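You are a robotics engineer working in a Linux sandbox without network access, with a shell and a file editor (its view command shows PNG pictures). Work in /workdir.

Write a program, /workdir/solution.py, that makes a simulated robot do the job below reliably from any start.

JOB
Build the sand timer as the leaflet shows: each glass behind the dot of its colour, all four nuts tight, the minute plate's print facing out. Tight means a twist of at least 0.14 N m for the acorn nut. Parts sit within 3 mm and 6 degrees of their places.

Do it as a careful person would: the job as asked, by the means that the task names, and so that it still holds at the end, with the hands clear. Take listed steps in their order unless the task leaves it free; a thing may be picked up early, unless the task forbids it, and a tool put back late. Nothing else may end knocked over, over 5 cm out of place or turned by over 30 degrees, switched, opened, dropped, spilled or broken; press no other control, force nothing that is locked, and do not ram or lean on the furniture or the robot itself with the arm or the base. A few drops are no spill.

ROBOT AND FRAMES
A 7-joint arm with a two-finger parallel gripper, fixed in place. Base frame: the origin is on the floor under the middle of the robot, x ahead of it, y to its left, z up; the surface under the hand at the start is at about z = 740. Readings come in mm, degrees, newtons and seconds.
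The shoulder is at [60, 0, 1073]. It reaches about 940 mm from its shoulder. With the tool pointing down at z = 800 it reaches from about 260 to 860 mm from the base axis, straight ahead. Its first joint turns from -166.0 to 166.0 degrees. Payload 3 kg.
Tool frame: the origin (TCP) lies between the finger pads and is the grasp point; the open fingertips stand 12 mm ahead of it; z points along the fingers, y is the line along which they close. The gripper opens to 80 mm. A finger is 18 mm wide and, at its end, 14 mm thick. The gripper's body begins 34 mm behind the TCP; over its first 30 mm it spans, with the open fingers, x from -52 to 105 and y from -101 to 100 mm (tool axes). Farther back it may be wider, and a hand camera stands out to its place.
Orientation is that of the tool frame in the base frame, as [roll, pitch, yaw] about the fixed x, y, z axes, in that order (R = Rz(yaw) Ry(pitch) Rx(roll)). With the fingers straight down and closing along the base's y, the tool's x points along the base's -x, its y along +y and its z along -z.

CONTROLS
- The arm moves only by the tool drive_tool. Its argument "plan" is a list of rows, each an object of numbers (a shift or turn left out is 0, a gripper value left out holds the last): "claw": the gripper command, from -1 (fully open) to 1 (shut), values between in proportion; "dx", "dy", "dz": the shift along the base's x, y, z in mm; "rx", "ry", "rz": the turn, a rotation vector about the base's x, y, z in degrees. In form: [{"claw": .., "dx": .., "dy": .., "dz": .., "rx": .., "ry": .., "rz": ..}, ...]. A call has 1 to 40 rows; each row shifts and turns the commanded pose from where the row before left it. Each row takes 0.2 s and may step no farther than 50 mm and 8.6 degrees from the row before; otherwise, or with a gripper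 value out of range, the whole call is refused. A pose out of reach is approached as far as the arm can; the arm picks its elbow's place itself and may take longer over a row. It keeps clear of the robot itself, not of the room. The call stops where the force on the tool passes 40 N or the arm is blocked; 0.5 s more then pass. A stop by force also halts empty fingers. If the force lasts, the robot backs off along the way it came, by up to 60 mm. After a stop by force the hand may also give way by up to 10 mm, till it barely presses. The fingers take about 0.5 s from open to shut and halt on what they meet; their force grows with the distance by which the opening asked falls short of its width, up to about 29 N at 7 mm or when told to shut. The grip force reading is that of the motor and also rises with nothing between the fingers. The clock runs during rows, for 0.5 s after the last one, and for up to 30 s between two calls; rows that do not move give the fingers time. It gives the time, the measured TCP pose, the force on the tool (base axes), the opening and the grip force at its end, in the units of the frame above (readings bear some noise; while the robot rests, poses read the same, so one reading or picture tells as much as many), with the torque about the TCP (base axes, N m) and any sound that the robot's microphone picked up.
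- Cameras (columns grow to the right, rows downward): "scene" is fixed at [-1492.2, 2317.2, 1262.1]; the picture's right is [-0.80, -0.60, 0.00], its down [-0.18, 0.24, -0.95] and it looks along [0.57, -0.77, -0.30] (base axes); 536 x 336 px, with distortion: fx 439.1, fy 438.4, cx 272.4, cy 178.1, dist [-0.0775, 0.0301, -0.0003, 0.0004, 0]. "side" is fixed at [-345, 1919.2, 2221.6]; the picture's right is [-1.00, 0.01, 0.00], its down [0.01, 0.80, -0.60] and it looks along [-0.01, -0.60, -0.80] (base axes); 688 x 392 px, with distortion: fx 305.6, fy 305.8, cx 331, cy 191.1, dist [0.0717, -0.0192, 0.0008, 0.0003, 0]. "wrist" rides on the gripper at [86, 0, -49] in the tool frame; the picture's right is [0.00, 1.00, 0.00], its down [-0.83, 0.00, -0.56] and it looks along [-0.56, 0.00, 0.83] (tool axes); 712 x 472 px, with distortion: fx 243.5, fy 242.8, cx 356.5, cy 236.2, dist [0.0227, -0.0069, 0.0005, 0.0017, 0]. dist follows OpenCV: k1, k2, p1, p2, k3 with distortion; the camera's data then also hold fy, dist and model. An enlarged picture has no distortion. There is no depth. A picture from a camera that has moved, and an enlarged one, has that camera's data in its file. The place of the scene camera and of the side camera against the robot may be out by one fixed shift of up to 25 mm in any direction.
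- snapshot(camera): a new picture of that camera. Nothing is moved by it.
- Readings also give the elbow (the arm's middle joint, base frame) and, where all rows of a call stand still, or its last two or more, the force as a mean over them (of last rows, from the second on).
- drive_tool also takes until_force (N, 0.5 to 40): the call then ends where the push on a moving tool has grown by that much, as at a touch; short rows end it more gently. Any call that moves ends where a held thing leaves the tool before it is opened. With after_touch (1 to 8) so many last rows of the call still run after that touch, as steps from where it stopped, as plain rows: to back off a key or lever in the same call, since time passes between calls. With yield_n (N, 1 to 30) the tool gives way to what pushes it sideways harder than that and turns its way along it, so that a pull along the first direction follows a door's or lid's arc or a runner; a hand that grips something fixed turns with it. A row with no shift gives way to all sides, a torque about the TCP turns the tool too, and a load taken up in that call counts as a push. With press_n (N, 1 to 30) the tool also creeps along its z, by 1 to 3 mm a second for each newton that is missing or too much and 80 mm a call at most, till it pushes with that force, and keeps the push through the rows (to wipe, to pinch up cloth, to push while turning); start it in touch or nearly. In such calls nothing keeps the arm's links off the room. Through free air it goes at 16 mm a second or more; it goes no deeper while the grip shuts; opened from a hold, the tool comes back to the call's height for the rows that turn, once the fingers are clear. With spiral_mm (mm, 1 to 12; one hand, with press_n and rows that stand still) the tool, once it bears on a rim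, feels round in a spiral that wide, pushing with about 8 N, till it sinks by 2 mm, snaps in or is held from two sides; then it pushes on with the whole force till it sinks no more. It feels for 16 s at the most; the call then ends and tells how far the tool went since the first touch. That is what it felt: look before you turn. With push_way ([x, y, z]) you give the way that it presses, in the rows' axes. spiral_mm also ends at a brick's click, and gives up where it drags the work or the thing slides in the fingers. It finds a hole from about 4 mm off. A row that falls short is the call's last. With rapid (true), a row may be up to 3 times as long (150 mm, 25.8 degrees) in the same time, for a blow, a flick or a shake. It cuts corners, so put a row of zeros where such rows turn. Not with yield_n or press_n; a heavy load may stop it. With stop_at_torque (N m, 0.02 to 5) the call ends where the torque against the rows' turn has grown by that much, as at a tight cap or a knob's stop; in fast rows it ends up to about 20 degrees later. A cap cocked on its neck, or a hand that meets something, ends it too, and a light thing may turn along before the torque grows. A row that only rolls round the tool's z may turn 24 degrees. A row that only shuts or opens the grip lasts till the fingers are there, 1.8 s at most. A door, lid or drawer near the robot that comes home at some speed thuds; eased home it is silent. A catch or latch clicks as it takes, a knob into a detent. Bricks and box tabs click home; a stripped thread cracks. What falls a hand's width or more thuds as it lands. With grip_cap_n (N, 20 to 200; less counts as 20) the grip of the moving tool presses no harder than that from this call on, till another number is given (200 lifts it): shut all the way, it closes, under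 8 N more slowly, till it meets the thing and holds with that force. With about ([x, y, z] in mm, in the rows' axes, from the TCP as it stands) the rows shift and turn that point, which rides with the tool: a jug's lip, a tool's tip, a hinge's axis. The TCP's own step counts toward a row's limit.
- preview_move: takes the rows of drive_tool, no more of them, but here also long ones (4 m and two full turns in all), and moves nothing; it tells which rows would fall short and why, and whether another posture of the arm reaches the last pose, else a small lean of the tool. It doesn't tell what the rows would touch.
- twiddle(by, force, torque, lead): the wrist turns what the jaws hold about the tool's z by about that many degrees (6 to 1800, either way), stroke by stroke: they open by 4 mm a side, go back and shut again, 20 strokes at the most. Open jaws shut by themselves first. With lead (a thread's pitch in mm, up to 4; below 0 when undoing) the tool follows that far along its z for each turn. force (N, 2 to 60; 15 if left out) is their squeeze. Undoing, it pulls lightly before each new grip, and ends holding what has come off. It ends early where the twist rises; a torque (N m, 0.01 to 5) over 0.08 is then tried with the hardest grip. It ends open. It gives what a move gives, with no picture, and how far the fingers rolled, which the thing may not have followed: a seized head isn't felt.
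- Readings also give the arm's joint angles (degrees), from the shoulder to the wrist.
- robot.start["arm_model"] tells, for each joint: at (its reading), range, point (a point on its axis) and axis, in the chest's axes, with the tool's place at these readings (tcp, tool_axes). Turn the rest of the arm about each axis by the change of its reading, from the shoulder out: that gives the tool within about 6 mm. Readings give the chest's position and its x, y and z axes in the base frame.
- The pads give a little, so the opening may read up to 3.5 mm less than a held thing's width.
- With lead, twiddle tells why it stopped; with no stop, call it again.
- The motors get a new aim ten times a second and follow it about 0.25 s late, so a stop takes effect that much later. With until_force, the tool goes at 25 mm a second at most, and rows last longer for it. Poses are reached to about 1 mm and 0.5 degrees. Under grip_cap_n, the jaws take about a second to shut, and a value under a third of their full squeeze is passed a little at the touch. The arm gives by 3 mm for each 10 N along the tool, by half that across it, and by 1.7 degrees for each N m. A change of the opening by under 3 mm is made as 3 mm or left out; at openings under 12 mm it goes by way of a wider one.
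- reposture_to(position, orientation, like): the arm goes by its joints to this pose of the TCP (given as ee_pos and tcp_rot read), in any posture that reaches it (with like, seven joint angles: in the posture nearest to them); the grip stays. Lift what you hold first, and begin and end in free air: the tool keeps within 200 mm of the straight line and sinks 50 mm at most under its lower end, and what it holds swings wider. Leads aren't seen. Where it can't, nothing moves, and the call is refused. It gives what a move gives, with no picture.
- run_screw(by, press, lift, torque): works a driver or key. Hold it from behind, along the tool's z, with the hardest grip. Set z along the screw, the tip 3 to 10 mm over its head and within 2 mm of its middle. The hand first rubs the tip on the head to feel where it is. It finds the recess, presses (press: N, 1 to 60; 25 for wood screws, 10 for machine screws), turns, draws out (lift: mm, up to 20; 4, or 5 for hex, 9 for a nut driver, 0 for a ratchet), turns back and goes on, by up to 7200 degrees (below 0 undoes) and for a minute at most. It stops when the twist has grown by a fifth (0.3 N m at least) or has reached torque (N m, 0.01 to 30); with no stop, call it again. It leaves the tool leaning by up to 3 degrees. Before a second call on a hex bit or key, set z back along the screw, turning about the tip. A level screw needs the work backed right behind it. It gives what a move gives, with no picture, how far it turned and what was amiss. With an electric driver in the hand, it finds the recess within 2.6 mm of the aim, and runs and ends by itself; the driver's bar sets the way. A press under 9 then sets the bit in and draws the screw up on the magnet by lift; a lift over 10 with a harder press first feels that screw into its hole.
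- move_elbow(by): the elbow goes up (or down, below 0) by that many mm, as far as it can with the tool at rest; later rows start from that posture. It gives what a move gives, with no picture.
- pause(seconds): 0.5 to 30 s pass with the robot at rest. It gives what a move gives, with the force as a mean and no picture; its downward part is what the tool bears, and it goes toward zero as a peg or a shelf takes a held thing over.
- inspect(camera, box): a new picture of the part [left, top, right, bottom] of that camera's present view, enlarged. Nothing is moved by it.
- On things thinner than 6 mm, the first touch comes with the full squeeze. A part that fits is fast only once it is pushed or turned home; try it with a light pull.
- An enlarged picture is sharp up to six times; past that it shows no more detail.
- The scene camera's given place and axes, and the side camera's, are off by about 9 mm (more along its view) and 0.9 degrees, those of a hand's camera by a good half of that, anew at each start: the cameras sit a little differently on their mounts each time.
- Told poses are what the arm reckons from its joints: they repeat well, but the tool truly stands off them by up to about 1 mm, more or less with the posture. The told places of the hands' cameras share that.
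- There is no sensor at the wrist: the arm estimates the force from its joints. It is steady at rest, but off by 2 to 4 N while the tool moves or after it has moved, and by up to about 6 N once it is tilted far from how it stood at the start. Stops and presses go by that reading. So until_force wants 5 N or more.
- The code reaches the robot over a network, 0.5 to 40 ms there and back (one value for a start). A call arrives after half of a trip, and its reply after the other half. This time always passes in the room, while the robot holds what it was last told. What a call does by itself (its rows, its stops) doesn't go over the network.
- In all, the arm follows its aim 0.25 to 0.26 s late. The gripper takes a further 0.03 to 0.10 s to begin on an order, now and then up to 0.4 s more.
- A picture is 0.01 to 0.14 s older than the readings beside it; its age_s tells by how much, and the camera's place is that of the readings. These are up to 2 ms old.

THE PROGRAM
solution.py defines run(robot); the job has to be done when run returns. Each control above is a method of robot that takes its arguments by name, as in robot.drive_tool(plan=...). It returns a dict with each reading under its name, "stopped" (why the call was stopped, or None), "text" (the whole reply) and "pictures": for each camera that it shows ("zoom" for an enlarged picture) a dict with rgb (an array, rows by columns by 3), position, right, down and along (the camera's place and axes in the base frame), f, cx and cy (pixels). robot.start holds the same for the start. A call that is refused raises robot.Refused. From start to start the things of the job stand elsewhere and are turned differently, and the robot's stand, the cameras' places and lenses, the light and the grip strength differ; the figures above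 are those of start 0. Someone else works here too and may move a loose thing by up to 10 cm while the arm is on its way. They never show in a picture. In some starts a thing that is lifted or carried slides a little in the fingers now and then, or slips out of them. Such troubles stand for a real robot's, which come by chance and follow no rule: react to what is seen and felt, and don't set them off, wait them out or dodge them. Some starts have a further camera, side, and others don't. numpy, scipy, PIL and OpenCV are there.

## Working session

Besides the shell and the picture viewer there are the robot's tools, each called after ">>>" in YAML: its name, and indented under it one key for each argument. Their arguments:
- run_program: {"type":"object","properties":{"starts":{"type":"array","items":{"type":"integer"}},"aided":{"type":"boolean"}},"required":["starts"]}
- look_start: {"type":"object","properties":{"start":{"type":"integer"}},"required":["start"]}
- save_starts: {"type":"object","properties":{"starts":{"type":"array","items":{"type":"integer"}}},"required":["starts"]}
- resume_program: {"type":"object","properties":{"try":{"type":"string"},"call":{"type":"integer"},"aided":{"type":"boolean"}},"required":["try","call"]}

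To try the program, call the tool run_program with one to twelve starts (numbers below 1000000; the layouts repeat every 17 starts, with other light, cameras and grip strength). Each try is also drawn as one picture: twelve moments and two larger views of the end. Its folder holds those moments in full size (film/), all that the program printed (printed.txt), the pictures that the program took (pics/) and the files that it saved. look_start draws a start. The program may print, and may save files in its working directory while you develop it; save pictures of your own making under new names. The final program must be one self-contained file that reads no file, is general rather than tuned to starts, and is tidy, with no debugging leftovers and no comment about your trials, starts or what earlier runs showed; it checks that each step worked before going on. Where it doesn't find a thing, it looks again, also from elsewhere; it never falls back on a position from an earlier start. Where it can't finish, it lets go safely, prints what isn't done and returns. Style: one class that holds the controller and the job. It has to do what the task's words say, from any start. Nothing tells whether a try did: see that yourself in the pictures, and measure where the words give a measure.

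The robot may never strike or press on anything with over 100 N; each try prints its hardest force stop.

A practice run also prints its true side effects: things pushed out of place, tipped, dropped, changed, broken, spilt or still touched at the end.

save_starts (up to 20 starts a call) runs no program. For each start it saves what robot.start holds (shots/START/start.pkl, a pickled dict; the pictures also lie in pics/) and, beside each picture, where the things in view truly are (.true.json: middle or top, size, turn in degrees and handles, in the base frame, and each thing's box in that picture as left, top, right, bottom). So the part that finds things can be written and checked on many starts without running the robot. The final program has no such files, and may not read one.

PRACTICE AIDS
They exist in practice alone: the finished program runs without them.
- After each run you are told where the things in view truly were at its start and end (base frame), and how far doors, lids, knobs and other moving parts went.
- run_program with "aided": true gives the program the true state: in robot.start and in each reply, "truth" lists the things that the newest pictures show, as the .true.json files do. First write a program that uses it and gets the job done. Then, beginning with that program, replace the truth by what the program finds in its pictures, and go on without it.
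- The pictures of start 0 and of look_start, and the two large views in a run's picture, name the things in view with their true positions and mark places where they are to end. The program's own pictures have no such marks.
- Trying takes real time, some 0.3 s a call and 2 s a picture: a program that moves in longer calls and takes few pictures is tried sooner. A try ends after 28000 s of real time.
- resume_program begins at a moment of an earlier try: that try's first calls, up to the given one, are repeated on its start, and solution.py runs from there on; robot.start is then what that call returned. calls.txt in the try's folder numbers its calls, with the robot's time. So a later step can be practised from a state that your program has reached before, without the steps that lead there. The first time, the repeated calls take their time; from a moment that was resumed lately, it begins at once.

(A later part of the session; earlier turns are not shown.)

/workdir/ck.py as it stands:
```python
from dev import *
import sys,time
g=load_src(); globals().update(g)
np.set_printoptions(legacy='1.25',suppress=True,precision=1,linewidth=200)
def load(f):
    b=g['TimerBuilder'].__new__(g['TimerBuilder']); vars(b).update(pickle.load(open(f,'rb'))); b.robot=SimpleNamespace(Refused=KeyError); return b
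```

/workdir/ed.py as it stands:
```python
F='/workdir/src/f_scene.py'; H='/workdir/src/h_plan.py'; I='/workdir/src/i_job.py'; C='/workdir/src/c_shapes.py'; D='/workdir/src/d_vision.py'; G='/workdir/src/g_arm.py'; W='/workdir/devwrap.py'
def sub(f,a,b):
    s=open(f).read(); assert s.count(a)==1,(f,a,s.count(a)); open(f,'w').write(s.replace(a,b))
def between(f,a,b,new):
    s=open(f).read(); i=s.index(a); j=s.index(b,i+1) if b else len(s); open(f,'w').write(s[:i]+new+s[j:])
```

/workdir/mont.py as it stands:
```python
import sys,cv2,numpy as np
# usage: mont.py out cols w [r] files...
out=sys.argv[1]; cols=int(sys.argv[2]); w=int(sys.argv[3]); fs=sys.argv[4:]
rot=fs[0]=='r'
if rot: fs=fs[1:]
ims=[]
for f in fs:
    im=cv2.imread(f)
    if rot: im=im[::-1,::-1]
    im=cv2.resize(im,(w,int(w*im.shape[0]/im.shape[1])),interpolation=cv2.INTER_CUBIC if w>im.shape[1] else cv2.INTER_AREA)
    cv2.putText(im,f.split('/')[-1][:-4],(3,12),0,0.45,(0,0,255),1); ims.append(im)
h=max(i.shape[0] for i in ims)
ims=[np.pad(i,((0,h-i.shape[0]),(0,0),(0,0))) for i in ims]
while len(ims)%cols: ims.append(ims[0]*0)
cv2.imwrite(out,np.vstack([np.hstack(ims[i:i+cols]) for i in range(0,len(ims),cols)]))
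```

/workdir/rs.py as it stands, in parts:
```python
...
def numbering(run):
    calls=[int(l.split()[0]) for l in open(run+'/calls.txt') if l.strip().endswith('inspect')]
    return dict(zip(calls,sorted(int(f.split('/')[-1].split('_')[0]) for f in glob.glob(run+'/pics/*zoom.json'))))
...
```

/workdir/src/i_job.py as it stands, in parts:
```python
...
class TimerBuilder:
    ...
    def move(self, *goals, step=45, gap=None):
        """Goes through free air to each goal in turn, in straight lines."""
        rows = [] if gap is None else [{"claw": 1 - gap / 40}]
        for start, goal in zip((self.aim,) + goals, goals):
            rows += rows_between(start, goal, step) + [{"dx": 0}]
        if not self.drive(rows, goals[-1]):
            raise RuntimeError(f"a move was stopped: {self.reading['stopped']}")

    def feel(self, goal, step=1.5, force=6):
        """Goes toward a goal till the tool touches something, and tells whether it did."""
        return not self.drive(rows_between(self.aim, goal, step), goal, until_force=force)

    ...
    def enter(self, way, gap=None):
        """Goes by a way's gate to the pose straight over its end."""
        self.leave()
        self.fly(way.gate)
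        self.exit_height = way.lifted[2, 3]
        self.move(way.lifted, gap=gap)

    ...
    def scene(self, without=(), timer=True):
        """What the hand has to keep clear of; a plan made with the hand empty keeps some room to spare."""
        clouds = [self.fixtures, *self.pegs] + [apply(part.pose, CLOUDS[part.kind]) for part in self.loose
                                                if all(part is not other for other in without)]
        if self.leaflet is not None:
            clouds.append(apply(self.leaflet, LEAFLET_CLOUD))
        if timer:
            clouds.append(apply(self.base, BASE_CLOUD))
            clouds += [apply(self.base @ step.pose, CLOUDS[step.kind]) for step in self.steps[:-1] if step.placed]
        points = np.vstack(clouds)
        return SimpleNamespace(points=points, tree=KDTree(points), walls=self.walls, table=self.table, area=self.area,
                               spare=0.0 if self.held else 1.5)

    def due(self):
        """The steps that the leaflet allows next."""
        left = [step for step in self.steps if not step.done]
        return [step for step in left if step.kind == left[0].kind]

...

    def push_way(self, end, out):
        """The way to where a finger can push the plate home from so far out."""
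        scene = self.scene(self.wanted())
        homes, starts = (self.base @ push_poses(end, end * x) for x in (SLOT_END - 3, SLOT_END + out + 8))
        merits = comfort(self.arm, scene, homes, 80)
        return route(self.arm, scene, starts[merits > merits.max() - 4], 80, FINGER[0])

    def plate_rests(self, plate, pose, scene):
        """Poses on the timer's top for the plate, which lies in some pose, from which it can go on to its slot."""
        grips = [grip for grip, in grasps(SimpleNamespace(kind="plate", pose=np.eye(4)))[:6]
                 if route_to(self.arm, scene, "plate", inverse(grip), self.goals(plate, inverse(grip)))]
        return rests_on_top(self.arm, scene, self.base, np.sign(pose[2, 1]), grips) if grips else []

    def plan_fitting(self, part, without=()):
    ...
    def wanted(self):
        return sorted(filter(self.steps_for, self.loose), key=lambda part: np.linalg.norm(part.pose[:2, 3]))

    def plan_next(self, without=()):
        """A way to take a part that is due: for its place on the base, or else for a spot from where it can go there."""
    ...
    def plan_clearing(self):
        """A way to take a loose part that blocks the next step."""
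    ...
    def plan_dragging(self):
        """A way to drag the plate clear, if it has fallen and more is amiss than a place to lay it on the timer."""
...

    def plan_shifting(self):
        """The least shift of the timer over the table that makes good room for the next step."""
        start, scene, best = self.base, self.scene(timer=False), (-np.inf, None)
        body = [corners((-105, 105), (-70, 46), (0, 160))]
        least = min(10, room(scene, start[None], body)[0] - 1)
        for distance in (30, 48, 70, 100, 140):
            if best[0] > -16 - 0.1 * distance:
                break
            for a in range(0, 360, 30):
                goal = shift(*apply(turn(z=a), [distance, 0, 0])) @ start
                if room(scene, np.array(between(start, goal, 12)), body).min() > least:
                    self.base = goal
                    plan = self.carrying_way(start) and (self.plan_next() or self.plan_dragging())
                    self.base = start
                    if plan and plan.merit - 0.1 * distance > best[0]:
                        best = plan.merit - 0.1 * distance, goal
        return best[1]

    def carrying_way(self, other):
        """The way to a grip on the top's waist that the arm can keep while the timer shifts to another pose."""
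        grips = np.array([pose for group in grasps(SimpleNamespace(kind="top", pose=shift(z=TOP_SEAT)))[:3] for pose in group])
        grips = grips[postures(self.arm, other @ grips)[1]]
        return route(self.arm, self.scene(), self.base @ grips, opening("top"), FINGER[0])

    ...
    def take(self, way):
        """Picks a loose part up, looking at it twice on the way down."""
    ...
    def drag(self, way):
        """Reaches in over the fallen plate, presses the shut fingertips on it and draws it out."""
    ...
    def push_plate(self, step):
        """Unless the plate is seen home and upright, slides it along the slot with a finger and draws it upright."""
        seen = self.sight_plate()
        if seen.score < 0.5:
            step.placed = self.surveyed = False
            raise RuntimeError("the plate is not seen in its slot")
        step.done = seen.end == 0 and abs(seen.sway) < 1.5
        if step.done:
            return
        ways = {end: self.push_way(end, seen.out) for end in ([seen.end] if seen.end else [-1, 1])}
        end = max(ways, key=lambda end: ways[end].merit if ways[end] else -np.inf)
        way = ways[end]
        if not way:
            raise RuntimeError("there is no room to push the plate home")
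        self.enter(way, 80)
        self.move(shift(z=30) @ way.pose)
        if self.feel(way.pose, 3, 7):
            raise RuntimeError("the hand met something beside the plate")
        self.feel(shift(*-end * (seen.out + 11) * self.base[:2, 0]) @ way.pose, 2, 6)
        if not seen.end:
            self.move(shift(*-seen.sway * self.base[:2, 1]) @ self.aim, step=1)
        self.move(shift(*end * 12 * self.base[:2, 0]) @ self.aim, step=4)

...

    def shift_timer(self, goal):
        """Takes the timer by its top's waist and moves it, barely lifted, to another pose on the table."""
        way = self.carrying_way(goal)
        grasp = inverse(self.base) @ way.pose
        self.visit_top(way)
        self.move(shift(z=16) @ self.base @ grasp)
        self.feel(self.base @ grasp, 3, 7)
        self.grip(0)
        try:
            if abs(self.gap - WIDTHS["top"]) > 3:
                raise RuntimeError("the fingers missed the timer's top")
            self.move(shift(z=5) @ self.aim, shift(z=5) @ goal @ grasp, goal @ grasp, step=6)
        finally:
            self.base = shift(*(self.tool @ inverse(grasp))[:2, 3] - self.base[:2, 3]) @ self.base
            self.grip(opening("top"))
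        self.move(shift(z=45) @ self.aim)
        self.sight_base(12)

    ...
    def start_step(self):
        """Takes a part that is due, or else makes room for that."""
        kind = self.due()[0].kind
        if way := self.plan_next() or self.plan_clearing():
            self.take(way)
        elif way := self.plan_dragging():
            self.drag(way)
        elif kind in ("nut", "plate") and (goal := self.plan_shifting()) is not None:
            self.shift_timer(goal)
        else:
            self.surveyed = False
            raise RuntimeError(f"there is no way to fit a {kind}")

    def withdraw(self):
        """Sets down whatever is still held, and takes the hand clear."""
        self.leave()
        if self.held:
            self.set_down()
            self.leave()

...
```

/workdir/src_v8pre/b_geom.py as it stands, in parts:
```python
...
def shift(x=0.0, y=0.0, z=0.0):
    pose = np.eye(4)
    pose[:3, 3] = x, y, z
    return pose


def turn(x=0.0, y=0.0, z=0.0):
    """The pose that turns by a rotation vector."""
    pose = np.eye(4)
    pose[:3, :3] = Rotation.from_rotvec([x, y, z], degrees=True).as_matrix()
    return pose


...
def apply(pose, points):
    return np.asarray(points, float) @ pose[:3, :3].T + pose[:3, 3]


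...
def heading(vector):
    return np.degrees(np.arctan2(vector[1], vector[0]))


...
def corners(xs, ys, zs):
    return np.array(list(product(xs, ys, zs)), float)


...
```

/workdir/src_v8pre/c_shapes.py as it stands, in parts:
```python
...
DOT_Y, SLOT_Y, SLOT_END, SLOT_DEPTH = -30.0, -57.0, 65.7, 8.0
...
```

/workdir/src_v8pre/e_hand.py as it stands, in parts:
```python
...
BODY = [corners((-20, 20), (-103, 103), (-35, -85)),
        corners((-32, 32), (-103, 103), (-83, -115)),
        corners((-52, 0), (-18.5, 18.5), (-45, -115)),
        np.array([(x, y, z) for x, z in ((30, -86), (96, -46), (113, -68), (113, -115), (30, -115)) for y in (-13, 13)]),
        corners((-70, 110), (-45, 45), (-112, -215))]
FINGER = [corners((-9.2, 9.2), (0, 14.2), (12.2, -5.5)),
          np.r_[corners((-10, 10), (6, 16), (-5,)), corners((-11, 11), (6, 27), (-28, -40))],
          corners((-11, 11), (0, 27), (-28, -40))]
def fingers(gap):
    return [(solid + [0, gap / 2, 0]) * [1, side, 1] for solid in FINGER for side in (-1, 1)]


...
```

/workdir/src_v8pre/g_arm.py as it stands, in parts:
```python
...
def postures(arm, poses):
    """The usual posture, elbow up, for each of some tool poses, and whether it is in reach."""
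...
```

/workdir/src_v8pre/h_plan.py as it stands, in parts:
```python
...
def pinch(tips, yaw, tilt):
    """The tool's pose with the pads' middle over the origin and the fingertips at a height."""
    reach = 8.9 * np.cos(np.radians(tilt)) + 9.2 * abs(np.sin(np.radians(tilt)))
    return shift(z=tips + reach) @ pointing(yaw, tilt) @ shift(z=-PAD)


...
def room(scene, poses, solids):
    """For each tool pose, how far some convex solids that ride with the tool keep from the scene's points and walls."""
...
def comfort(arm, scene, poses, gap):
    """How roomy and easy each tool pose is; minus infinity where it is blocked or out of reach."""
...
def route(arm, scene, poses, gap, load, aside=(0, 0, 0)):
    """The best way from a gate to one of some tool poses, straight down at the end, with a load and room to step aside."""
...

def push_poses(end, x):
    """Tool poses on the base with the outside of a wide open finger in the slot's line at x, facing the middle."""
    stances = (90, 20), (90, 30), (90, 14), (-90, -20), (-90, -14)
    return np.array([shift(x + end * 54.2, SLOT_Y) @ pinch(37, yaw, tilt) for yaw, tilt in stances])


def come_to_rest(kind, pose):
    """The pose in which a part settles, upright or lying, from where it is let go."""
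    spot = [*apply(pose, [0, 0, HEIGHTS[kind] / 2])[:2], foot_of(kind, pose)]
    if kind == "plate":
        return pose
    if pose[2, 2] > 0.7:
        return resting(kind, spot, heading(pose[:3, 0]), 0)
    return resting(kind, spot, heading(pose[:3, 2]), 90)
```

```bash
cd /workdir; ls -d runs/*_start193 runs/*start176 runs/*start159 2>/dev/null; ls runs/032_start193/ck* | tail -5; grep -n "TAKE plate" -A40 runs/032_start193/log.txt | cut -c1-170; cat > t50.py <<'E'
from ck import *
import glob
b=load(sorted(glob.glob('runs/032_start193/ck*.pkl'))[-1]); b.last_plate=None
print(b.base[:3,3],heading(b.base[:3,0]),[s.kind for s in b.steps if not s.done], b.held)
for yaw in (104,107,107.5):
  b.base=shift(652,9,b.table)@turn(z=yaw)@shift(0,12)
  for held in (None,1):
    b.held=held
    print(yaw,held,[(end,out,round(w.merit) if (w:=b.push_way(end,out)) else None) for end in (-1,1) for out in (0,36,44,48,51,54)])
b.held=None
sc=b.scene()
for end in (-1,1):
  for x in (SLOT_END-3,SLOT_END+56):
    P=b.base@push_poses(end,end*x); j,r=postures(b.arm,P)
    print(end,x,r,room(sc,P,BODY),room(sc,P,fingers(80)),comfort(b.arm,sc,P,80)); print(j)
E
python t50.py
```

```text
runs/023_start159
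runs/027_start176
runs/028_start159
runs/032_start193
runs/032_start193/ck0729.pkl
runs/032_start193/ck0754.pkl
runs/032_start193/ck0764.pkl
runs/032_start193/ck0782.pkl
runs/032_start193/ck0794.pkl
563: 755 1554.2 TAKE plate ivory [779.8  51.7 760.9] upright tilt [24.7 -9. ] merit -20
564- 758 1559.3   sight plate match 0.97 d [-0.1 -1.5  0.   0.   0.   0.3] 
565- 760 1561.0   sight plate match 0.84 d [ 0.1  1.1  0.   0.   0.  -0.2] 
566- 762 1563.7   feel False short by [-0.1  0.3  0.5] [-0.1 -0.1 -0. ] F [-0.2, 1.5, -0.2]
567- 763 1564.6   grip 0 -> 2.0 38.4
568- 764 1565.7 -- cpu 1.5
569- 764 1565.7 INSTALL plate at [-50.8 -57.   20.5] tilt [18.6 -0. ] merit -12
570- 764 1565.7   path [95, 95, 95, 155, 155, 155, 155, 155, 155, 155, 155, 155, 155, 155, 155, 175, 175] cpu 0.3
571- 766 1574.1   carried in 8.4 joints off [ 5.7  0.2 -7.3 -0.2  4.2  0.9 -2.6] err [-0.3  0.7 -0.7 -0.2  0.2 -0.2]
572- 767 1574.1   base score 0.93 d [-0.  -0.2 -0.2 -0.1] 
573- 768 1574.1   held plate match 0.86 -> 1.00 d [ 0.  -0.3  0.   0.   0.  -0.1] free 1.00 [ 0.  -0.  -0.1] 
574- 770 1576.2   base score 0.88 d [ 0.  -0.3  0.2  0.3] 
575- 771 1576.2   held plate match 0.99 -> 1.00 d [ 0.  -0.1  0.   0.   0.  -0. ] free 1.00 [ 0.1 -0.  -0.1] 
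576- 772 1577.9   pre-err [ 0.2  0.9  0.2 -0.1 -0.1 -0.2] F [-0.3, -2.8, 3.0]
577- 776 1597.2   pre-err [-0.2  0.3 -0.1  0.  -0.2 -0. ] F [-0.3, -0.6, 1.9]
578- 777 1597.2   edge 0.20 []
579- 779 1598.2   edge -2.60 []
580- 781 1600.1   grip 13 -> 13.0 0.1
581- 782 1601.2 -- cpu 1.7
582- 783 1603.6 PUSH
583- 786 1611.0   base score 0.93 d [ 0.5  0.1  0.3 -0.1] 
584- 787 1611.0   check plate 1.00 -1 48 sway 0.1 
585- 792 1622.6   feel False short by [-0.1  0.   0.2] [-0.3  0.  -0.1] F [0.6, 1.5, 1.2]
586- 793 1629.5    drive_tool pos [731.4, -92.2, 792.6] F [1.8, 0.2, 1.3] gap 79.9 stopped in row 30: the force on the tool changed by as much as was ask []
587- 793 1629.5   feel True short by [ 0.7  2.9 -0.2] [-0.3  0.  -0.1] F [1.8, 0.2, 1.3]
588- 794 1631.0   pre-err [-0.  -0.5  0.6  0.   0.   0. ] F [0.9, 0.1, -0.3]
589- 794 1631.0 -- cpu 0.6
590- 795 1633.5 PUSH
591- 798 1638.8   base score 0.91 d [-0.1 -0.3 -0.  -0. ] 
592- 799 1638.8   check plate 0.96 0 0 sway -1.2 
593- 799 1638.8 -- cpu 0.7
[643.3   6.4 740.8] 106.41967453834273 ['plate'] None
104 None [(-1, 0, -6), (-1, 36, None), (-1, 44, None), (-1, 48, -6), (-1, 51, -4), (-1, 54, -4), (1, 0, -6), (1, 36, -2), (1, 44, -2), (1, 48, -2), (1, 51, -2), (1, 54, -2)]
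104 1 [(-1, 0, -6), (-1, 36, None), (-1, 44, -14), (-1, 48, -6), (-1, 51, -4), (-1, 54, -4), (1, 0, -6), (1, 36, -2), (1, 44, -2), (1, 48, -2), (1, 51, -2), (1, 54, -2)]
107 None [(-1, 0, -6), (-1, 36, None), (-1, 44, None), (-1, 48, -10), (-1, 51, -6), (-1, 54, -4), (1, 0, -6), (1, 36, -2), (1, 44, -2), (1, 48, -2), (1, 51, -2), (1, 54, -2)]
107 1 [(-1, 0, -6), (-1, 36, None), (-1, 44, None), (-1, 48, -10), (-1, 51, -6), (-1, 54, -4), (1, 0, -6), (1, 36, -2), (1, 44, -2), (1, 48, -2), (1, 51, -2), (1, 54, -2)]
107.5 None [(-1, 0, -6), (-1, 36, None), (-1, 44, None), (-1, 48, -11), (-1, 51, -6), (-1, 54, -4), (1, 0, -6), (1, 36, -2), (1, 44, -2), (1, 48, -2), (1, 51, -2), (1, 54, -2)]
107.5 1 [(-1, 0, -6), (-1, 36, None), (-1, 44, None), (-1, 48, -11), (-1, 51, -6), (-1, 54, -4), (1, 0, -6), (1, 36, -2), (1, 44, -2), (1, 48, -2), (1, 51, -2), (1, 54, -2)]
-1 62.7 [ True  True  True  True  True] [9.9 9.9 7.  4.4 4.4] [8.  5.5 7.4 8.  7.4] [ -4.9  -6.7  -7.  -10.2 -10.6]
[[  -5.1   54.9   -0.7   73.4   -7.6   70.4  -19.3]
 [  -3.8   64.8   -0.9   55.1   -9.9   88.3  -19.1]
 [  -5.8   50.8   -0.6   81.4   -5.9   60.8  -20.2]
 [  -5.1   54.9   -0.7   73.3   -7.6   70.4 -199.3]
 [  -5.8   50.8   -0.6   81.4   -5.9   60.8 -200.2]]
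-1 121.7 [ True False  True  True  True] [12.4 10.9  7.  -3.2  3.9] [1.9 1.9 1.9 1.9 1.9] [-10.8  -inf -13.6  -inf  -inf]
[[  -9.1   61.    -0.8   62.1   -8.5   75.   -23.5]
 [  -7.4   79.8   -2.2   31.   -10.5   99.8  -25. ]
 [  -9.9   56.    -0.7   71.8   -6.6   64.8  -24.4]
 [  -9.1   61.    -0.8   62.1   -8.5   75.  -203.5]
 [  -9.9   56.    -0.7   71.8   -6.6   64.8 -204.4]]
1 62.7 [ True  True  True  True  True] [9.9 9.9 7.  4.4 4.4] [8.  5.5 7.4 8.  7.4] [ -5.   -6.9  -7.1 -10.1 -10.4]
[[  13.1   44.6   -0.1   92.2   -1.6   63.1   -3.5]
 [  13.3   51.6   -0.2   79.3   -2.    79.    -3.3]
 [  12.9   41.4   -0.1   98.8   -1.3   53.8   -3.7]
 [  13.1   44.7   -0.1   92.2   -1.6   63.1 -183.5]
 [  12.9   41.4   -0.1   98.8   -1.3   53.8 -183.7]]
1 121.7 [ True  True  True  True  True] [12.4 16.8  7.  12.4  7. ] [16.6 15.4 16.7 16.6 16.7] [-2.9 -1.3 -5.7 -3.7 -6.6]
[[  18.    44.3    0.    92.8    0.2   62.9    0.4]
 [  18.    51.3    0.    79.9    0.2   78.8    0.4]
 [  18.    41.1    0.    99.4    0.2   53.5    0.5]
 [  18.    44.3    0.    92.7    0.2   62.9 -179.6]
 [  18.    41.1    0.    99.4    0.2   53.5 -179.5]]
```

```bash
cd /workdir; grep -n "stop\|force" runs/037_start215/calls.txt | head; awk '{printf "%s:%s ", $1, substr($4,1,1)} END{print ""}' runs/037_start215/calls.txt | fold -w 200 | head -40; head -5 runs/037_start215/calls.txt; ls runs/037_start215/pics | sed -n 1,12p
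```

```text
1:d 2:i 3:r 4:d 5:i 6:i 7:i 8:i 9:r 10:d 11:i 12:i 13:i 14:i 15:r 16:d 17:i 18:i 19:i 20:i 21:r 22:d 23:i 24:i 25:i 26:i 27:r 28:d 29:i 30:i 31:i 32:i 33:r 34:d 35:i 36:i 37:i 38:i 39:r 40:d 41:i 42:i
 43:i 44:i 45:r 46:d 47:i 48:i 49:i 50:i 51:r 52:d 53:i 54:r 55:d 56:i 57:r 58:d 59:i 60:r 61:d 62:i 63:d 64:i 65:d 66:d 67:d 68:d 69:d 70:d 71:i 72:i 73:d 74:i 75:i 76:d 77:d 78:d 79:d 80:d 81:d 82:d
 83:d 84:i 85:i 86:d 87:r 88:d 89:i 90:d 91:i 92:d 93:d 94:d 95:d 96:d 97:d 98:i 99:i 100:d 101:i 102:i 103:d 104:d 105:d 106:d 107:d 108:i 109:i 110:d 111:r 112:d 113:i 114:d 115:i 116:d 117:d 118:d 
119:d 120:d 121:d 122:i 123:i 124:d 125:i 126:i 127:d 128:d 129:d 130:d 131:d 132:d 133:i 134:i 135:d 136:r 137:d 138:i 139:d 140:i 141:d 142:d 143:d 144:d 145:d 146:d 147:i 148:i 149:d 150:i 151:i 15
2:d 153:d 154:d 155:d 156:d 157:i 158:i 159:d 160:r 161:d 162:i 163:d 164:i 165:d 166:d 167:d 168:d 169:d 170:d 171:i 172:i 173:d 174:i 175:i 176:d 177:d 178:d 179:d 180:d 181:i 182:i 183:d 184:r 185:
d 186:i 187:d 188:i 189:d 190:d 191:d 192:d 193:d 194:d 195:i 196:i 197:d 198:i 199:i 200:d 201:d 202:d 203:d 204:d 205:i 206:i 207:d 208:r 209:d 210:i 211:d 212:i 213:d 214:d 215:d 216:d 217:d 218:d 
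219:i 220:i 221:d 222:i 223:i 224:d 225:d 226:d 227:d 228:d 229:i 230:i 231:d 232:r 233:d 234:i 235:d 236:i 237:d 238:d 239:r 240:d 241:i 242:i 243:i 244:i 245:r 246:d 247:i 248:i 249:i 250:i 251:r 25
2:d 253:i 254:i 255:i 256:i 257:r 258:d 259:i 260:i 261:i 262:i 263:r 264:d 265:i 266:i 267:i 268:i 269:r 270:d 271:i 272:i 273:i 274:i 275:r 276:d 277:i 278:d 279:i 280:d 281:d 282:d 283:d 284:d 285:
d 286:i 287:i 288:d 289:i 290:i 291:d 292:d 293:d 294:d 295:d 296:i 297:i 298:d 299:r 300:d 301:i 302:d 303:i 304:d 305:d 306:d 307:d 308:i 309:d 310:d 311:d 312:d 313:d 314:d 315:d 316:r 317:d 318:i 
319:d 320:i 321:d 322:d 323:d 324:d 325:d 326:d 327:i 328:i 329:d 330:i 331:i 332:d 333:d 334:d 335:d 336:d 337:i 338:i 339:d 340:r 341:d 342:i 343:d 344:i 345:d 346:d 347:d 348:d 349:d 350:d 351:i 35
2:i 353:d 354:i 355:i 356:d 357:d 358:d 359:d 360:d 361:d 362:d 363:d 364:i 365:i 366:d 367:r 368:d 369:i 370:d 371:i 372:d 373:d 374:d 375:d 376:d 377:d 378:i 379:i 380:d 381:i 382:i 383:d 384:d 385:
d 386:d 387:d 388:d 389:d 390:d 391:d 392:d 393:i 394:i 395:d 396:r 397:d 398:i 399:d 400:i 401:d 402:d 403:d 404:d 405:d 406:d 407:i 408:i 409:d 410:i 411:i 412:d 413:d 414:d 415:d 416:d 417:d 418:d 
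419:d 420:i 421:i 422:d 423:d 424:d 425:d 426:d 427:d 428:d 429:d 430:i 431:i 432:d 433:d 434:d 435:d 436:d 437:d 438:d 439:i 440:i 441:d 442:d 443:d 444:d 445:d 446:d 447:d 448:i 449:i 450:d 451:d 45
2:d 453:d 454:d 455:d 456:d 457:i 458:i 459:d 460:d 461:d 462:d 463:d 464:d 465:d 466:i 467:i 468:d 469:d 470:d 471:d 472:d 473:d 474:d 475:i 476:i 477:d 478:d 479:d 480:d 481:d 482:d 483:d 484:i 485:
i 486:d 487:d 488:d 489:d 490:d 491:d 492:d 493:i 494:i 495:d 496:d 497:d 498:d 499:d 500:d 501:i 502:d 503:d 504:d 505:d 506:d 507:d 508:d 509:d 510:r 511:d 512:i 513:i 514:i 515:i 516:r 517:d 518:i 
519:i 520:i 521:i 522:r 523:d 524:i 525:i 526:i 527:i 528:r 529:d 530:i 531:i 532:i 533:i 534:r 535:d 536:i 537:i 538:i 539:i 540:r 541:d 542:i 543:i 544:i 545:i 546:r 547:d 548:i 549:d 550:i 551:d 55
2:d 553:d 554:d 555:d 556:d 557:i 558:i 559:d 560:i 561:i 562:d 563:d 564:d 565:d 566:d 567:d 568:d 569:d 570:d 571:d 572:i 573:i 574:d 575:r 576:d 577:i 578:d 579:i 580:d 581:d 582:d 583:d 584:d 585:
d 586:i 587:i 588:d 589:i 590:i 591:d 592:d 593:d 594:d 595:d 596:d 597:d 598:i 599:i 600:d 601:r 602:d 603:i 604:d 605:r 606:d 607:i 608:d 609:i 610:d 611:d 612:d 613:d 614:d 615:d 616:i 617:d 618:i 
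619:d 620:d 621:d 622:d 623:d 624:i 625:i 626:d 627:r 628:d 629:i 630:d 631:i 632:d 633:d 634:d 635:d 636:i 637:d 638:d 639:d 640:d 641:d 642:d 643:d 644:r 645:d 646:i 647:d 648:i 649:d 650:d 651:d 65
2:d 653:d 654:d 655:i 656:i 657:d 658:i 659:i 660:d 661:d 662:d 663:t 664:i 665:d 666:t 667:i 668:d 669:t 670:i 671:d 672:t 673:i 674:d 675:t 676:i 677:d 678:d 679:d 680:i 681:i 682:d 683:r 684:d 685:
i 686:i 687:d 688:d 689:t 690:i 691:d 692:t 693:i 694:d 695:t 696:i 697:d 698:d 699:i 700:i 701:d 702:r 703:d 704:i 705:d 706:i 707:d 708:d 709:d 710:d 711:i 712:d 713:d 714:d 715:d 716:d 717:d 718:d 
719:r 720:d 721:i 722:d 723:i 724:d 725:d 726:d 727:d 728:d 729:d 730:i 731:i 732:d 733:i 734:i 735:d 736:d 737:d 738:t 739:i 740:d 741:t 742:i 743:d 744:t 745:i 746:d 747:t 748:i 749:d 750:d 751:i 75
2:i 753:d 754:r 755:d 756:i 757:d 758:d 759:d 760:d 761:d 762:d 763:i 764:d 765:r 766:d 767:i 768:d 769:i 770:d 771:d 772:d 773:d 774:i 775:d 776:d 777:d 778:d 779:d 780:d 781:d 782:r 783:d 784:i 785:
d 786:i 787:d 788:d 789:d 790:d 791:d 792:d 793:i 794:i 795:d 796:i 797:i 798:d 799:d 800:d 801:t 802:i 803:d 804:t 805:i 806:d 807:t 808:i 809:d 810:t 811:i 812:d 813:d 814:i 815:i 816:d 817:r 818:d 
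819:i 820:d 821:d 822:d 823:d 824:d 825:d 826:i 827:d 828:r 829:d 830:i 831:d 832:i 833:d 834:d 835:d 836:d 837:i 838:d 839:d 840:d 841:d 842:d 843:d 844:d 845:r 846:d 847:i 848:d 849:i 850:d 851:d 85
2:d 853:d 854:d 855:d 856:i 857:i 858:d 859:i 860:i 861:d 862:d 863:d 864:t 865:i 866:d 867:t 868:i 869:d 870:t 871:i 872:d 873:t 874:i 875:d 876:d 877:i 878:i 879:d 880:r 881:d 882:i 883:d 884:i 885:
d 886:d 887:d 888:d 889:d 890:d 891:i 892:i 893:d 894:i 895:i 896:d 897:d 898:d 899:d 900:d 901:i 902:d 903:i 904:d 905:d 906:d 907:d 908:r 909:d 910:i 911:i 912:d 913:r 914:d 915:d 916:d 917:d 918:d 
919:d 920:r 921:d 922:i 923:i 924:d 
1 1.2 s drive_tool
2 1.2 s inspect
3 2.3 s reposture_to
4 3.3 s drive_tool
5 3.3 s inspect
000_scene.json
000_scene.png
000_side.json
000_side.png
000_wrist.json
000_wrist.png
002_zoom.json
002_zoom.png
005_zoom.json
005_zoom.png
006_zoom.json
006_zoom.png
```

View /workdir/runs/037_start215/film.png

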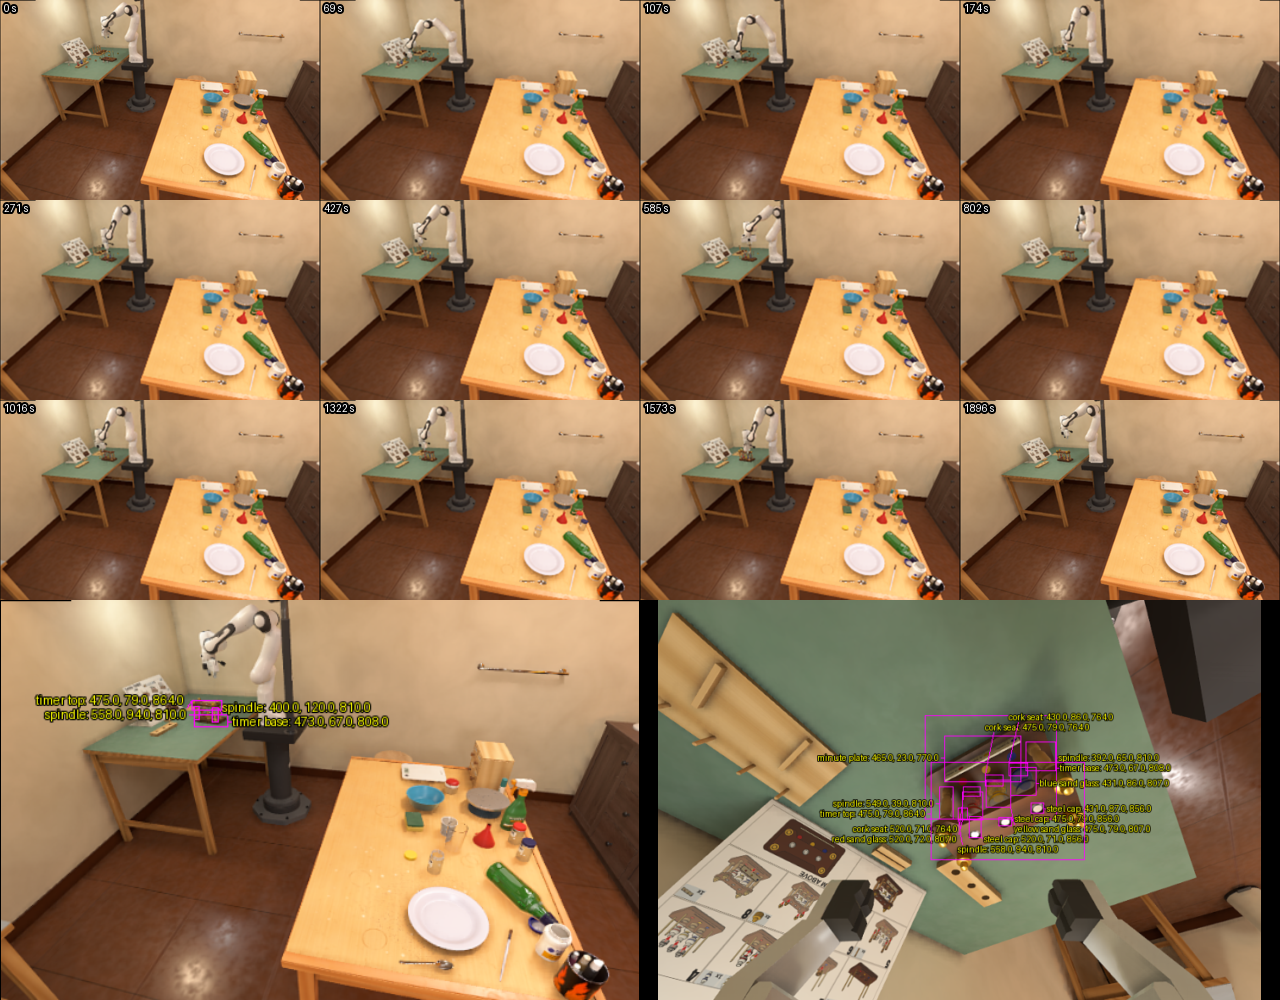

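```bash
cd /workdir; cat > mz.py <<'E'
import sys,subprocess
from rs import numbering
run=sys.argv[1]; a,b=map(int,sys.argv[2:4]); cols=sys.argv[4] if len(sys.argv)>4 else '5'
n=numbering(run); fs=[f'{run}/pics/{v:03d}_zoom.png' for k,v in n.items() if a<=k<=b]
print([(k,v) for k,v in n.items() if a<=k<=b and k!=v][:3])
subprocess.run(['python','mont.py','v/m.png',cols,str(1500//int(cols))]+fs)
E
python mz.py runs/037_start215 393 485 5; sed -n 396,432p runs/037_start215/calls.txt | tr '\n' ';'
```

```text
[(393, 433), (394, 434), (398, 438)]
396 482.7 s reposture_to;397 485.0 s drive_tool;398 485.0 s inspect;399 487.4 s drive_tool;400 487.5 s inspect;401 488.5 s drive_tool;402 490.1 s drive_tool;403 491.0 s drive_tool;404 492.5 s drive_tool;405 493.7 s drive_tool;406 499.2 s drive_tool;407 499.2 s inspect;408 499.4 s inspect;409 500.7 s drive_tool;410 500.7 s inspect;411 500.8 s inspect;412 502.3 s drive_tool;413 503.3 s drive_tool;414 505.4 s drive_tool;415 507.7 s drive_tool;416 509.1 s drive_tool;417 510.4 s drive_tool;418 512.3 s drive_tool;419 513.2 s drive_tool;420 513.3 s inspect;421 513.4 s inspect;422 514.9 s drive_tool;423 515.9 s drive_tool;424 518.0 s drive_tool;425 520.2 s drive_tool;426 521.7 s drive_tool;427 522.7 s drive_tool;428 524.6 s drive_tool;429 525.6 s drive_tool;430 525.6 s inspect;431 525.7 s inspect;432 527.2 s drive_tool;
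```

View /workdir/v/m.png

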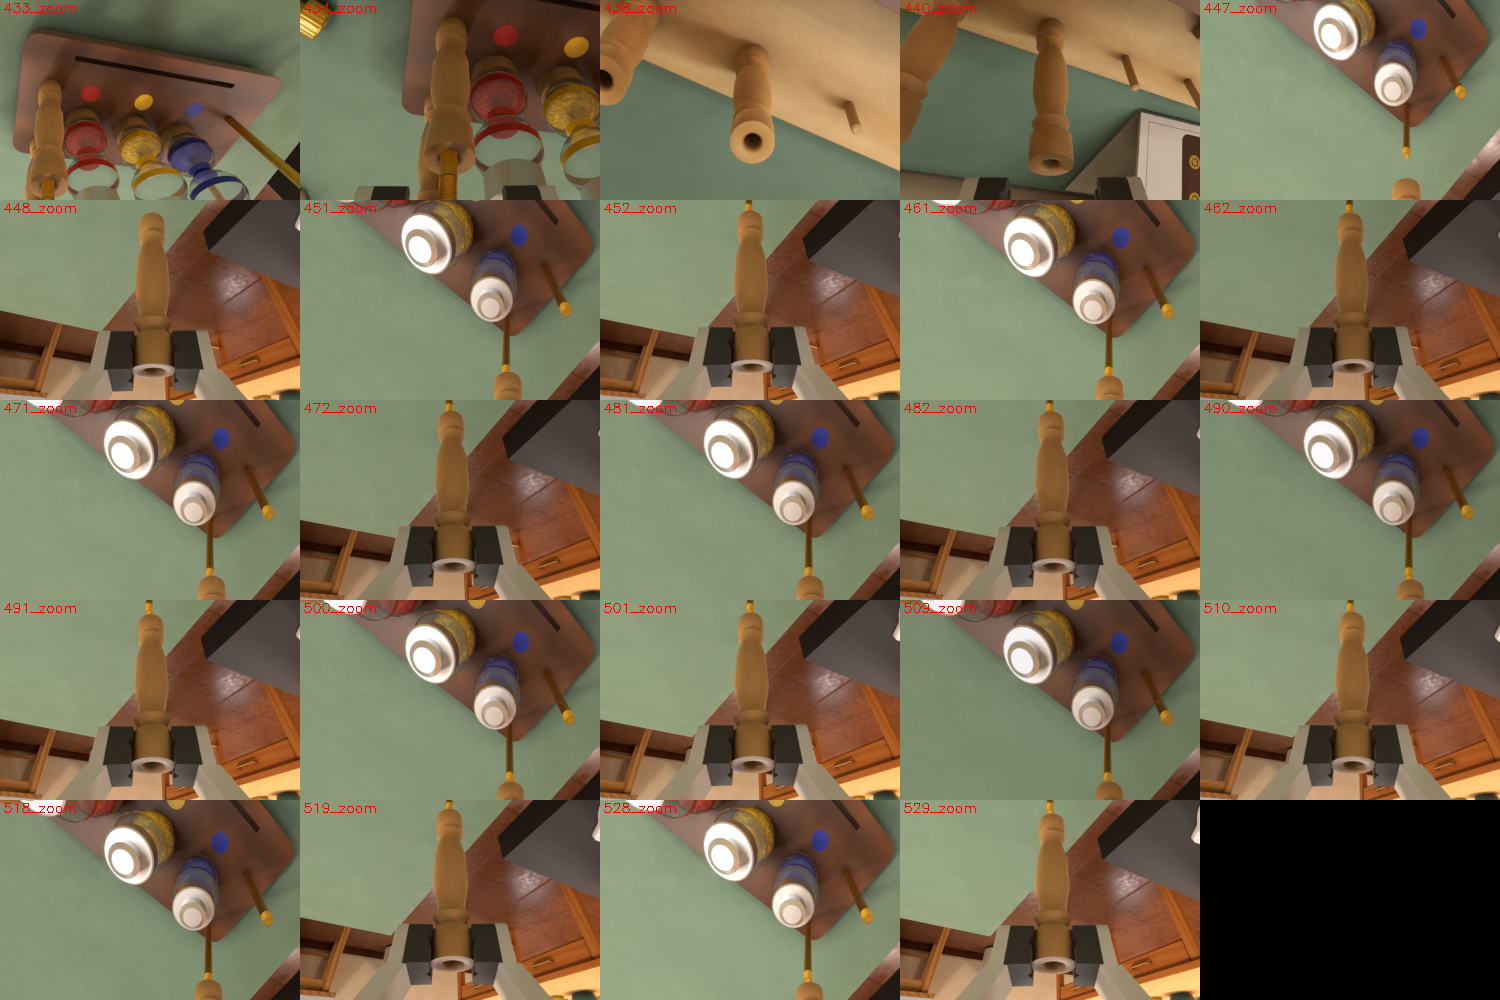

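```bash
cd /workdir; python - <<'E'
L=[l.split() for l in open('runs/037_start215/calls.txt') if l[0].isdigit()]
t=[0]+[float(l[1]) for l in L]
def show(a,b): print(' '.join('%d%s:%.1f'%(i,L[i-1][-1][0],t[i]-t[i-1]) for i in range(a,b+1))); print()
show(275,340); show(340,440); show(493,600)
E
```

```text
275r:16.5 276d:1.9 277i:0.0 278d:1.6 279i:0.1 280d:1.0 281d:1.5 282d:0.9 283d:1.2 284d:1.4 285d:4.3 286i:0.0 287i:0.1 288d:1.5 289i:0.0 290i:0.1 291d:1.4 292d:0.9 293d:3.3 294d:0.9 295d:1.5 296i:0.0 297i:0.2 298d:1.8 299r:2.9 300d:2.5 301i:0.0 302d:1.7 303i:0.0 304d:1.0 305d:1.6 306d:0.9 307d:0.7 308i:0.0 309d:1.7 310d:3.7 311d:1.5 312d:1.6 313d:1.0 314d:1.5 315d:2.3 316r:2.3 317d:1.9 318i:0.0 319d:1.7 320i:0.0 321d:1.0 322d:1.5 323d:1.0 324d:1.1 325d:1.1 326d:4.3 327i:0.0 328i:0.2 329d:1.4 330i:0.0 331i:0.1 332d:1.4 333d:1.0 334d:2.9 335d:0.9 336d:1.5 337i:0.0 338i:0.1 339d:1.9 340r:2.4

340r:2.4 341d:2.2 342i:0.0 343d:1.6 344i:0.0 345d:1.1 346d:1.5 347d:1.0 348d:1.5 349d:1.1 350d:4.3 351i:0.0 352i:0.2 353d:1.3 354i:0.0 355i:0.2 356d:1.5 357d:0.9 358d:2.1 359d:4.1 360d:2.9 361d:1.4 362d:1.4 363d:1.5 364i:0.0 365i:0.2 366d:1.8 367r:1.7 368d:1.8 369i:0.0 370d:1.7 371i:0.0 372d:1.1 373d:1.5 374d:0.9 375d:1.6 376d:1.1 377d:3.7 378i:0.0 379i:0.2 380d:1.3 381i:0.0 382i:0.1 383d:1.6 384d:0.9 385d:2.1 386d:3.6 387d:2.6 388d:2.4 389d:2.5 390d:2.4 391d:1.4 392d:1.5 393i:0.0 394i:0.2 395d:1.8 396r:2.8 397d:2.3 398i:0.0 399d:2.4 400i:0.1 401d:1.0 402d:1.6 403d:0.9 404d:1.5 405d:1.2 406d:5.5 407i:0.0 408i:0.2 409d:1.3 410i:0.0 411i:0.1 412d:1.5 413d:1.0 414d:2.1 415d:2.3 416d:1.4 417d:1.3 418d:1.9 419d:0.9 420i:0.1 421i:0.1 422d:1.5 423d:1.0 424d:2.1 425d:2.2 426d:1.5 427d:1.0 428d:1.9 429d:1.0 430i:0.0 431i:0.1 432d:1.5 433d:0.9 434d:2.1 435d:2.4 436d:1.2 437d:1.9 438d:1.0 439i:0.0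 440i:0.1

493i:0.1 494i:0.1 495d:1.5 496d:0.9 497d:1.9 498d:4.1 499d:1.2 500d:1.5 501i:0.0 502d:1.6 503d:3.7 504d:1.6 505d:1.6 506d:0.9 507d:1.6 508d:1.9 509d:0.9 510r:2.3 511d:1.0 512i:0.0 513i:0.0 514i:0.0 515i:0.1 516r:1.8 517d:0.9 518i:0.0 519i:0.0 520i:0.1 521i:0.0 522r:1.9 523d:0.9 524i:0.0 525i:0.0 526i:0.0 527i:0.1 528r:5.0 529d:0.9 530i:0.0 531i:0.0 532i:0.1 533i:0.0 534r:1.8 535d:0.9 536i:0.0 537i:0.0 538i:0.0 539i:0.1 540r:1.6 541d:0.9 542i:0.0 543i:0.1 544i:0.0 545i:0.0 546r:12.4 547d:2.1 548i:0.0 549d:1.7 550i:0.0 551d:1.1 552d:1.5 553d:0.9 554d:1.5 555d:1.2 556d:5.7 557i:0.0 558i:0.2 559d:1.3 560i:0.0 561i:0.1 562d:1.6 563d:1.0 564d:2.1 565d:3.1 566d:5.6 567d:1.3 568d:1.9 569d:2.0 570d:1.2 571d:1.5 572i:0.0 573i:0.2 574d:2.2 575r:3.4 576d:1.1 577i:0.0 578d:1.8 579i:0.0 580d:1.1 581d:1.5 582d:0.9 583d:1.5 584d:1.1 585d:5.3 586i:0.1 587i:0.1 588d:1.4 589i:0.0 590i:0.2 591d:1.6 592d:0.9 593d:2.1 594d:4.6 595d:1.9 596d:0.9 597d:1.5 598i:0.0 599i:0.2 600d:2.3
```

```bash
cd /workdir; cp -r src src_v8; python - <<'E'
from ed import *
between(H,'def push_poses(end, x):','def come_to_rest','''def push_poses(end, x, gap):
    """Tool poses on the base with the outside of a finger in the slot's line, at x toward one end, facing the middle."""
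    stances = (90, 20), (90, 30), (90, 14), (-90, -20), (-90, -14)
    return np.array([shift(end * (x + gap / 2 + 14.2), SLOT_Y) @ pinch(37, yaw, tilt) for yaw, tilt in stances])


''')
between(I,'    def push_way(self, end, out):','    def plate_rests','''    def push_way(self, end, out):
        """The way to where a finger can push the plate home from so far out."""
        scene = self.scene(self.wanted())
        for gap in (80, 55, 30):
            stages = [self.base @ push_poses(end, x, gap) for x in np.linspace(SLOT_END - 3, SLOT_END + out + 8, 2 + out // 12)]
            merits = comfort(self.arm, scene, np.concatenate(stages), gap).reshape(len(stages), -1).min(0)
            way = route(self.arm, scene, stages[-1][merits > merits.max() - 4], gap, FINGER[0])
            if way:
                way.end, way.gap = end, gap
                return way
        return None

''')
sub(I,'''        """What the hand has to keep clear of; a plan made with the hand empty keeps some room to spare."""''',
'''        """What the hand has to keep clear of; a plan for a part that is yet to be taken keeps some room to spare."""''')
sub(I,"spare=0.0 if self.held else 1.5)","spare=0.0 if self.held or self.steps[-1].placed else 1.5)")
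between(I,'''        ways = {end: self.push_way(end, seen.out)''','''        self.move(shift(z=30) @ way.pose)
        if self.feel(way.pose, 3, 7):''','''        way = self.plan_pushing(seen)
        if not way:
            self.make_room(lambda: self.plan_pushing(seen))
            return
        self.enter(way, way.gap)
''')
sub(I,"self.feel(shift(*-end * (seen.out + 11)","self.feel(shift(*-way.end * (seen.out + 11)")
sub(I,"self.move(shift(*end * 12 * self.base[:2, 0])","self.move(shift(*way.end * 12 * self.base[:2, 0])")
between(I,'    def plan_shifting(self):','    def carrying_way','''    def plan_pushing(self, seen):
        """A way to push the plate, as it is seen to sit in the slot, from the end that stands out or else from either."""
        ways = [self.push_way(end, seen.out) for end in ([seen.end] if seen.end else [-1, 1])]
        return max(filter(None, ways), key=lambda way: way.merit, default=None)

    def plan_shifting(self, planner):
        """The least shift of the timer over the table after which a planner finds a roomy way."""
        start, scene, best = self.base, self.scene(timer=False), (-np.inf, None)
        body = [corners((-105, 105), (-70, 46), (0, 160))]
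        least = min(10, room(scene, start[None], body)[0] - 1)
        for distance in (30, 48, 70, 100, 140):
            if best[0] > -16 - 0.1 * distance:
                break
            for a in range(0, 360, 30):
                goal = shift(*apply(turn(z=a), [distance, 0, 0])) @ start
                if room(scene, np.array(between(start, goal, 12)), body).min() > least:
                    self.base = goal
                    plan = self.carrying_way(start) and planner()
                    self.base = start
                    if plan and plan.merit - 0.1 * distance > best[0]:
                        best = plan.merit - 0.1 * distance, goal
        return best[1]

''')
sub(I,'''    def shift_timer(self, goal):
''','''    def make_room(self, planner):
        """Shifts the timer, once its top is on, to where a planner finds a way to go on."""
        kind = self.due()[0].kind
        goal = self.plan_shifting(planner) if kind in ("nut", "plate") else None
        if goal is None:
            self.surveyed = False
            raise RuntimeError(f"there is no way to fit a {kind}")
        self.shift_timer(goal)

    def shift_timer(self, goal):
''')
between(I,'''        kind = self.due()[0].kind
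        if way := self.plan_next() or self.plan_clearing():''','    def withdraw','''        if way := self.plan_next() or self.plan_clearing():
            self.take(way)
        elif way := self.plan_dragging():
            self.drag(way)
        else:
            self.make_room(lambda: self.plan_next() or self.plan_dragging())

''')
E
cat > t51.py <<'E'
from ck import *
import glob,re
seen={}
for r in sorted(glob.glob('runs/032_*')+glob.glob('runs/027_*')+glob.glob('runs/028_*')):
    cks=sorted(glob.glob(r+'/ck*.pkl'))
    if not cks: continue
    b=load(cks[-1]); b.last_plate=None
    if not b.steps[-1].placed: continue
    lay=int(r.split('start')[1])%17
    if lay in seen: continue
    seen[lay]=1
    t=time.process_time()
    print(r,lay,b.base[:2,3],'%.0f'%heading(b.base[:3,0]),' '.join('%s'%('%d/%d'%(w.gap,w.merit) if (w:=b.push_way(end,out)) else '--') for end in (-1,1) for out in (0,21,36,44,48,54)),'%.2f'%((time.process_time()-t)/12))
E
python t51.py; sed -n 1,12p t50.py > t50b.py; python t50b.py
```

```text
runs/027_start171 1 [657.7  33.5] -100 80/-6 80/-3 80/-2 80/-2 80/-2 80/-2 80/-6 80/-4 80/-4 80/-4 80/-4 80/-4 0.08
runs/027_start173 3 [517.9  51.5] -18 80/-8 -- -- -- -- -- 80/-6 80/-4 80/-2 80/-2 80/-2 80/-2 0.16
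runs/027_start176 6 [536.3   3.6] 104 80/-6 80/-3 80/-2 80/-2 80/-2 80/-2 80/-6 80/-3 80/-2 80/-2 80/-2 80/-2 0.06
runs/027_start177 7 [575.2 119. ] 94 80/-6 80/-3 80/-2 80/-2 80/-2 80/-2 80/-6 80/-4 80/-2 80/-2 80/-2 80/-2 0.06
runs/027_start179 9 [665.2 -15.4] -95 80/-6 80/-4 80/-2 80/-2 80/-2 80/-2 80/-6 80/-4 80/-4 80/-4 80/-4 80/-4 0.10
runs/027_start180 10 [658.2 -27.1] -85 80/-6 80/-4 80/-3 80/-3 80/-3 80/-3 80/-5 80/-4 80/-4 80/-4 80/-4 80/-4 0.06
runs/027_start181 11 [483.2  33.3] -9 -- -- -- -- -- -- 80/-6 80/-4 80/-2 80/-2 80/-2 80/-2 0.10
runs/027_start182 12 [594.9 -88.1] -89 80/-6 80/-4 80/-4 80/-4 80/-4 80/-4 80/-6 80/-4 80/-4 80/-4 80/-4 80/-4 0.05
runs/027_start183 13 [631.4  -2.9] 57 80/-6 80/-4 80/-2 80/-2 80/-2 80/-2 80/-6 80/-4 80/-4 80/-4 80/-4 80/-5 0.06
runs/027_start184 14 [566.5  84.1] 73 80/-6 80/-3 80/-2 80/-2 80/-2 80/-2 80/-6 80/-4 80/-2 80/-2 80/-2 80/-2 0.05
runs/027_start185 15 [404.4 505.6] -50 80/-6 80/-3 80/-2 80/-2 80/-2 80/-2 80/-6 80/-4 80/-3 80/-3 80/-3 80/-3 0.06
runs/028_start157 4 [608.4  95. ] -90 80/-1 80/0 80/0 80/0 80/0 80/0 80/0 80/0 80/0 80/0 80/0 80/0 0.05
runs/032_start187 0 [571.4 -93.7] 169 80/-6 80/-3 80/-4 80/-4 80/-5 80/-7 80/-5 80/-3 80/-1 80/-1 80/-1 80/-1 0.06
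runs/032_start192 5 [574.8  83.6] 161 80/-5 80/-3 80/-4 80/-4 80/-4 80/-6 80/-6 80/-3 80/-2 80/-2 80/-2 80/-2 0.05
runs/032_start203 16 [483.6 138.6] -58 80/-8 80/-5 80/-4 80/-3 80/-3 80/-4 80/-6 80/-4 80/-2 80/-2 80/-2 80/-2 0.08  File "/workdir/t50b.py", line 12
    for end in (-1,1):
IndentationError: expected an indented block after 'for' statement on line 12
```

```bash
cd /workdir; cat > t50b.py <<'E'
from ck import *
import glob
b=load(sorted(glob.glob('runs/032_start193/ck*.pkl'))[-1]); b.last_plate=None
for yaw in (104,107,110):
  b.base=shift(652,9,b.table)@turn(z=yaw)@shift(0,12)
  print(yaw,' '.join('%s'%('%d/%d'%(w.gap,w.merit) if (w:=b.push_way(end,out)) else '--') for end in (-1,1) for out in (0,21,36,44,48,54)))
b=load(sorted(glob.glob('runs/027_start181/ck*.pkl'))[-1]); b.last_plate=None
t=time.process_time(); seen=SimpleNamespace(end=-1,out=45)
g=b.plan_shifting(lambda: b.plan_pushing(seen)); print((g-b.base)[:2,3],time.process_time()-t)
E
python t50b.py; sed -n '/def push_plate/,/def visit_top/p' src/i_job.py
```

```text
104 80/-6 80/-14 -- -- -- -- 80/-6 80/-3 80/-2 80/-2 80/-2 80/-2
107 80/-6 80/-8 -- -- -- -- 80/-6 80/-3 80/-2 80/-2 80/-2 80/-2
110 80/-6 80/-6 80/-14 80/-10 80/-8 80/-4 80/-6 80/-3 80/-2 80/-2 80/-2 80/-2
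[ 41.6 -24. ] 1.7491407660000005
    def push_plate(self, step):
        """Unless the plate is seen home and upright, slides it along the slot with a finger and draws it upright."""
        seen = self.sight_plate()
        if seen.score < 0.5:
            step.placed = self.surveyed = False
            raise RuntimeError("the plate is not seen in its slot")
        step.done = seen.end == 0 and abs(seen.sway) < 1.5
        if step.done:
            return
        way = self.plan_pushing(seen)
        if not way:
            self.make_room(lambda: self.plan_pushing(seen))
            return
        self.enter(way, way.gap)
        self.move(shift(z=30) @ way.pose)
        if self.feel(way.pose, 3, 7):
            raise RuntimeError("the hand met something beside the plate")
        self.feel(shift(*-way.end * (seen.out + 11) * self.base[:2, 0]) @ way.pose, 2, 6)
        if not seen.end:
            self.move(shift(*-seen.sway * self.base[:2, 1]) @ self.aim, step=1)
        self.move(shift(*way.end * 12 * self.base[:2, 0]) @ self.aim, step=4)

    def visit_top(self, way):
```

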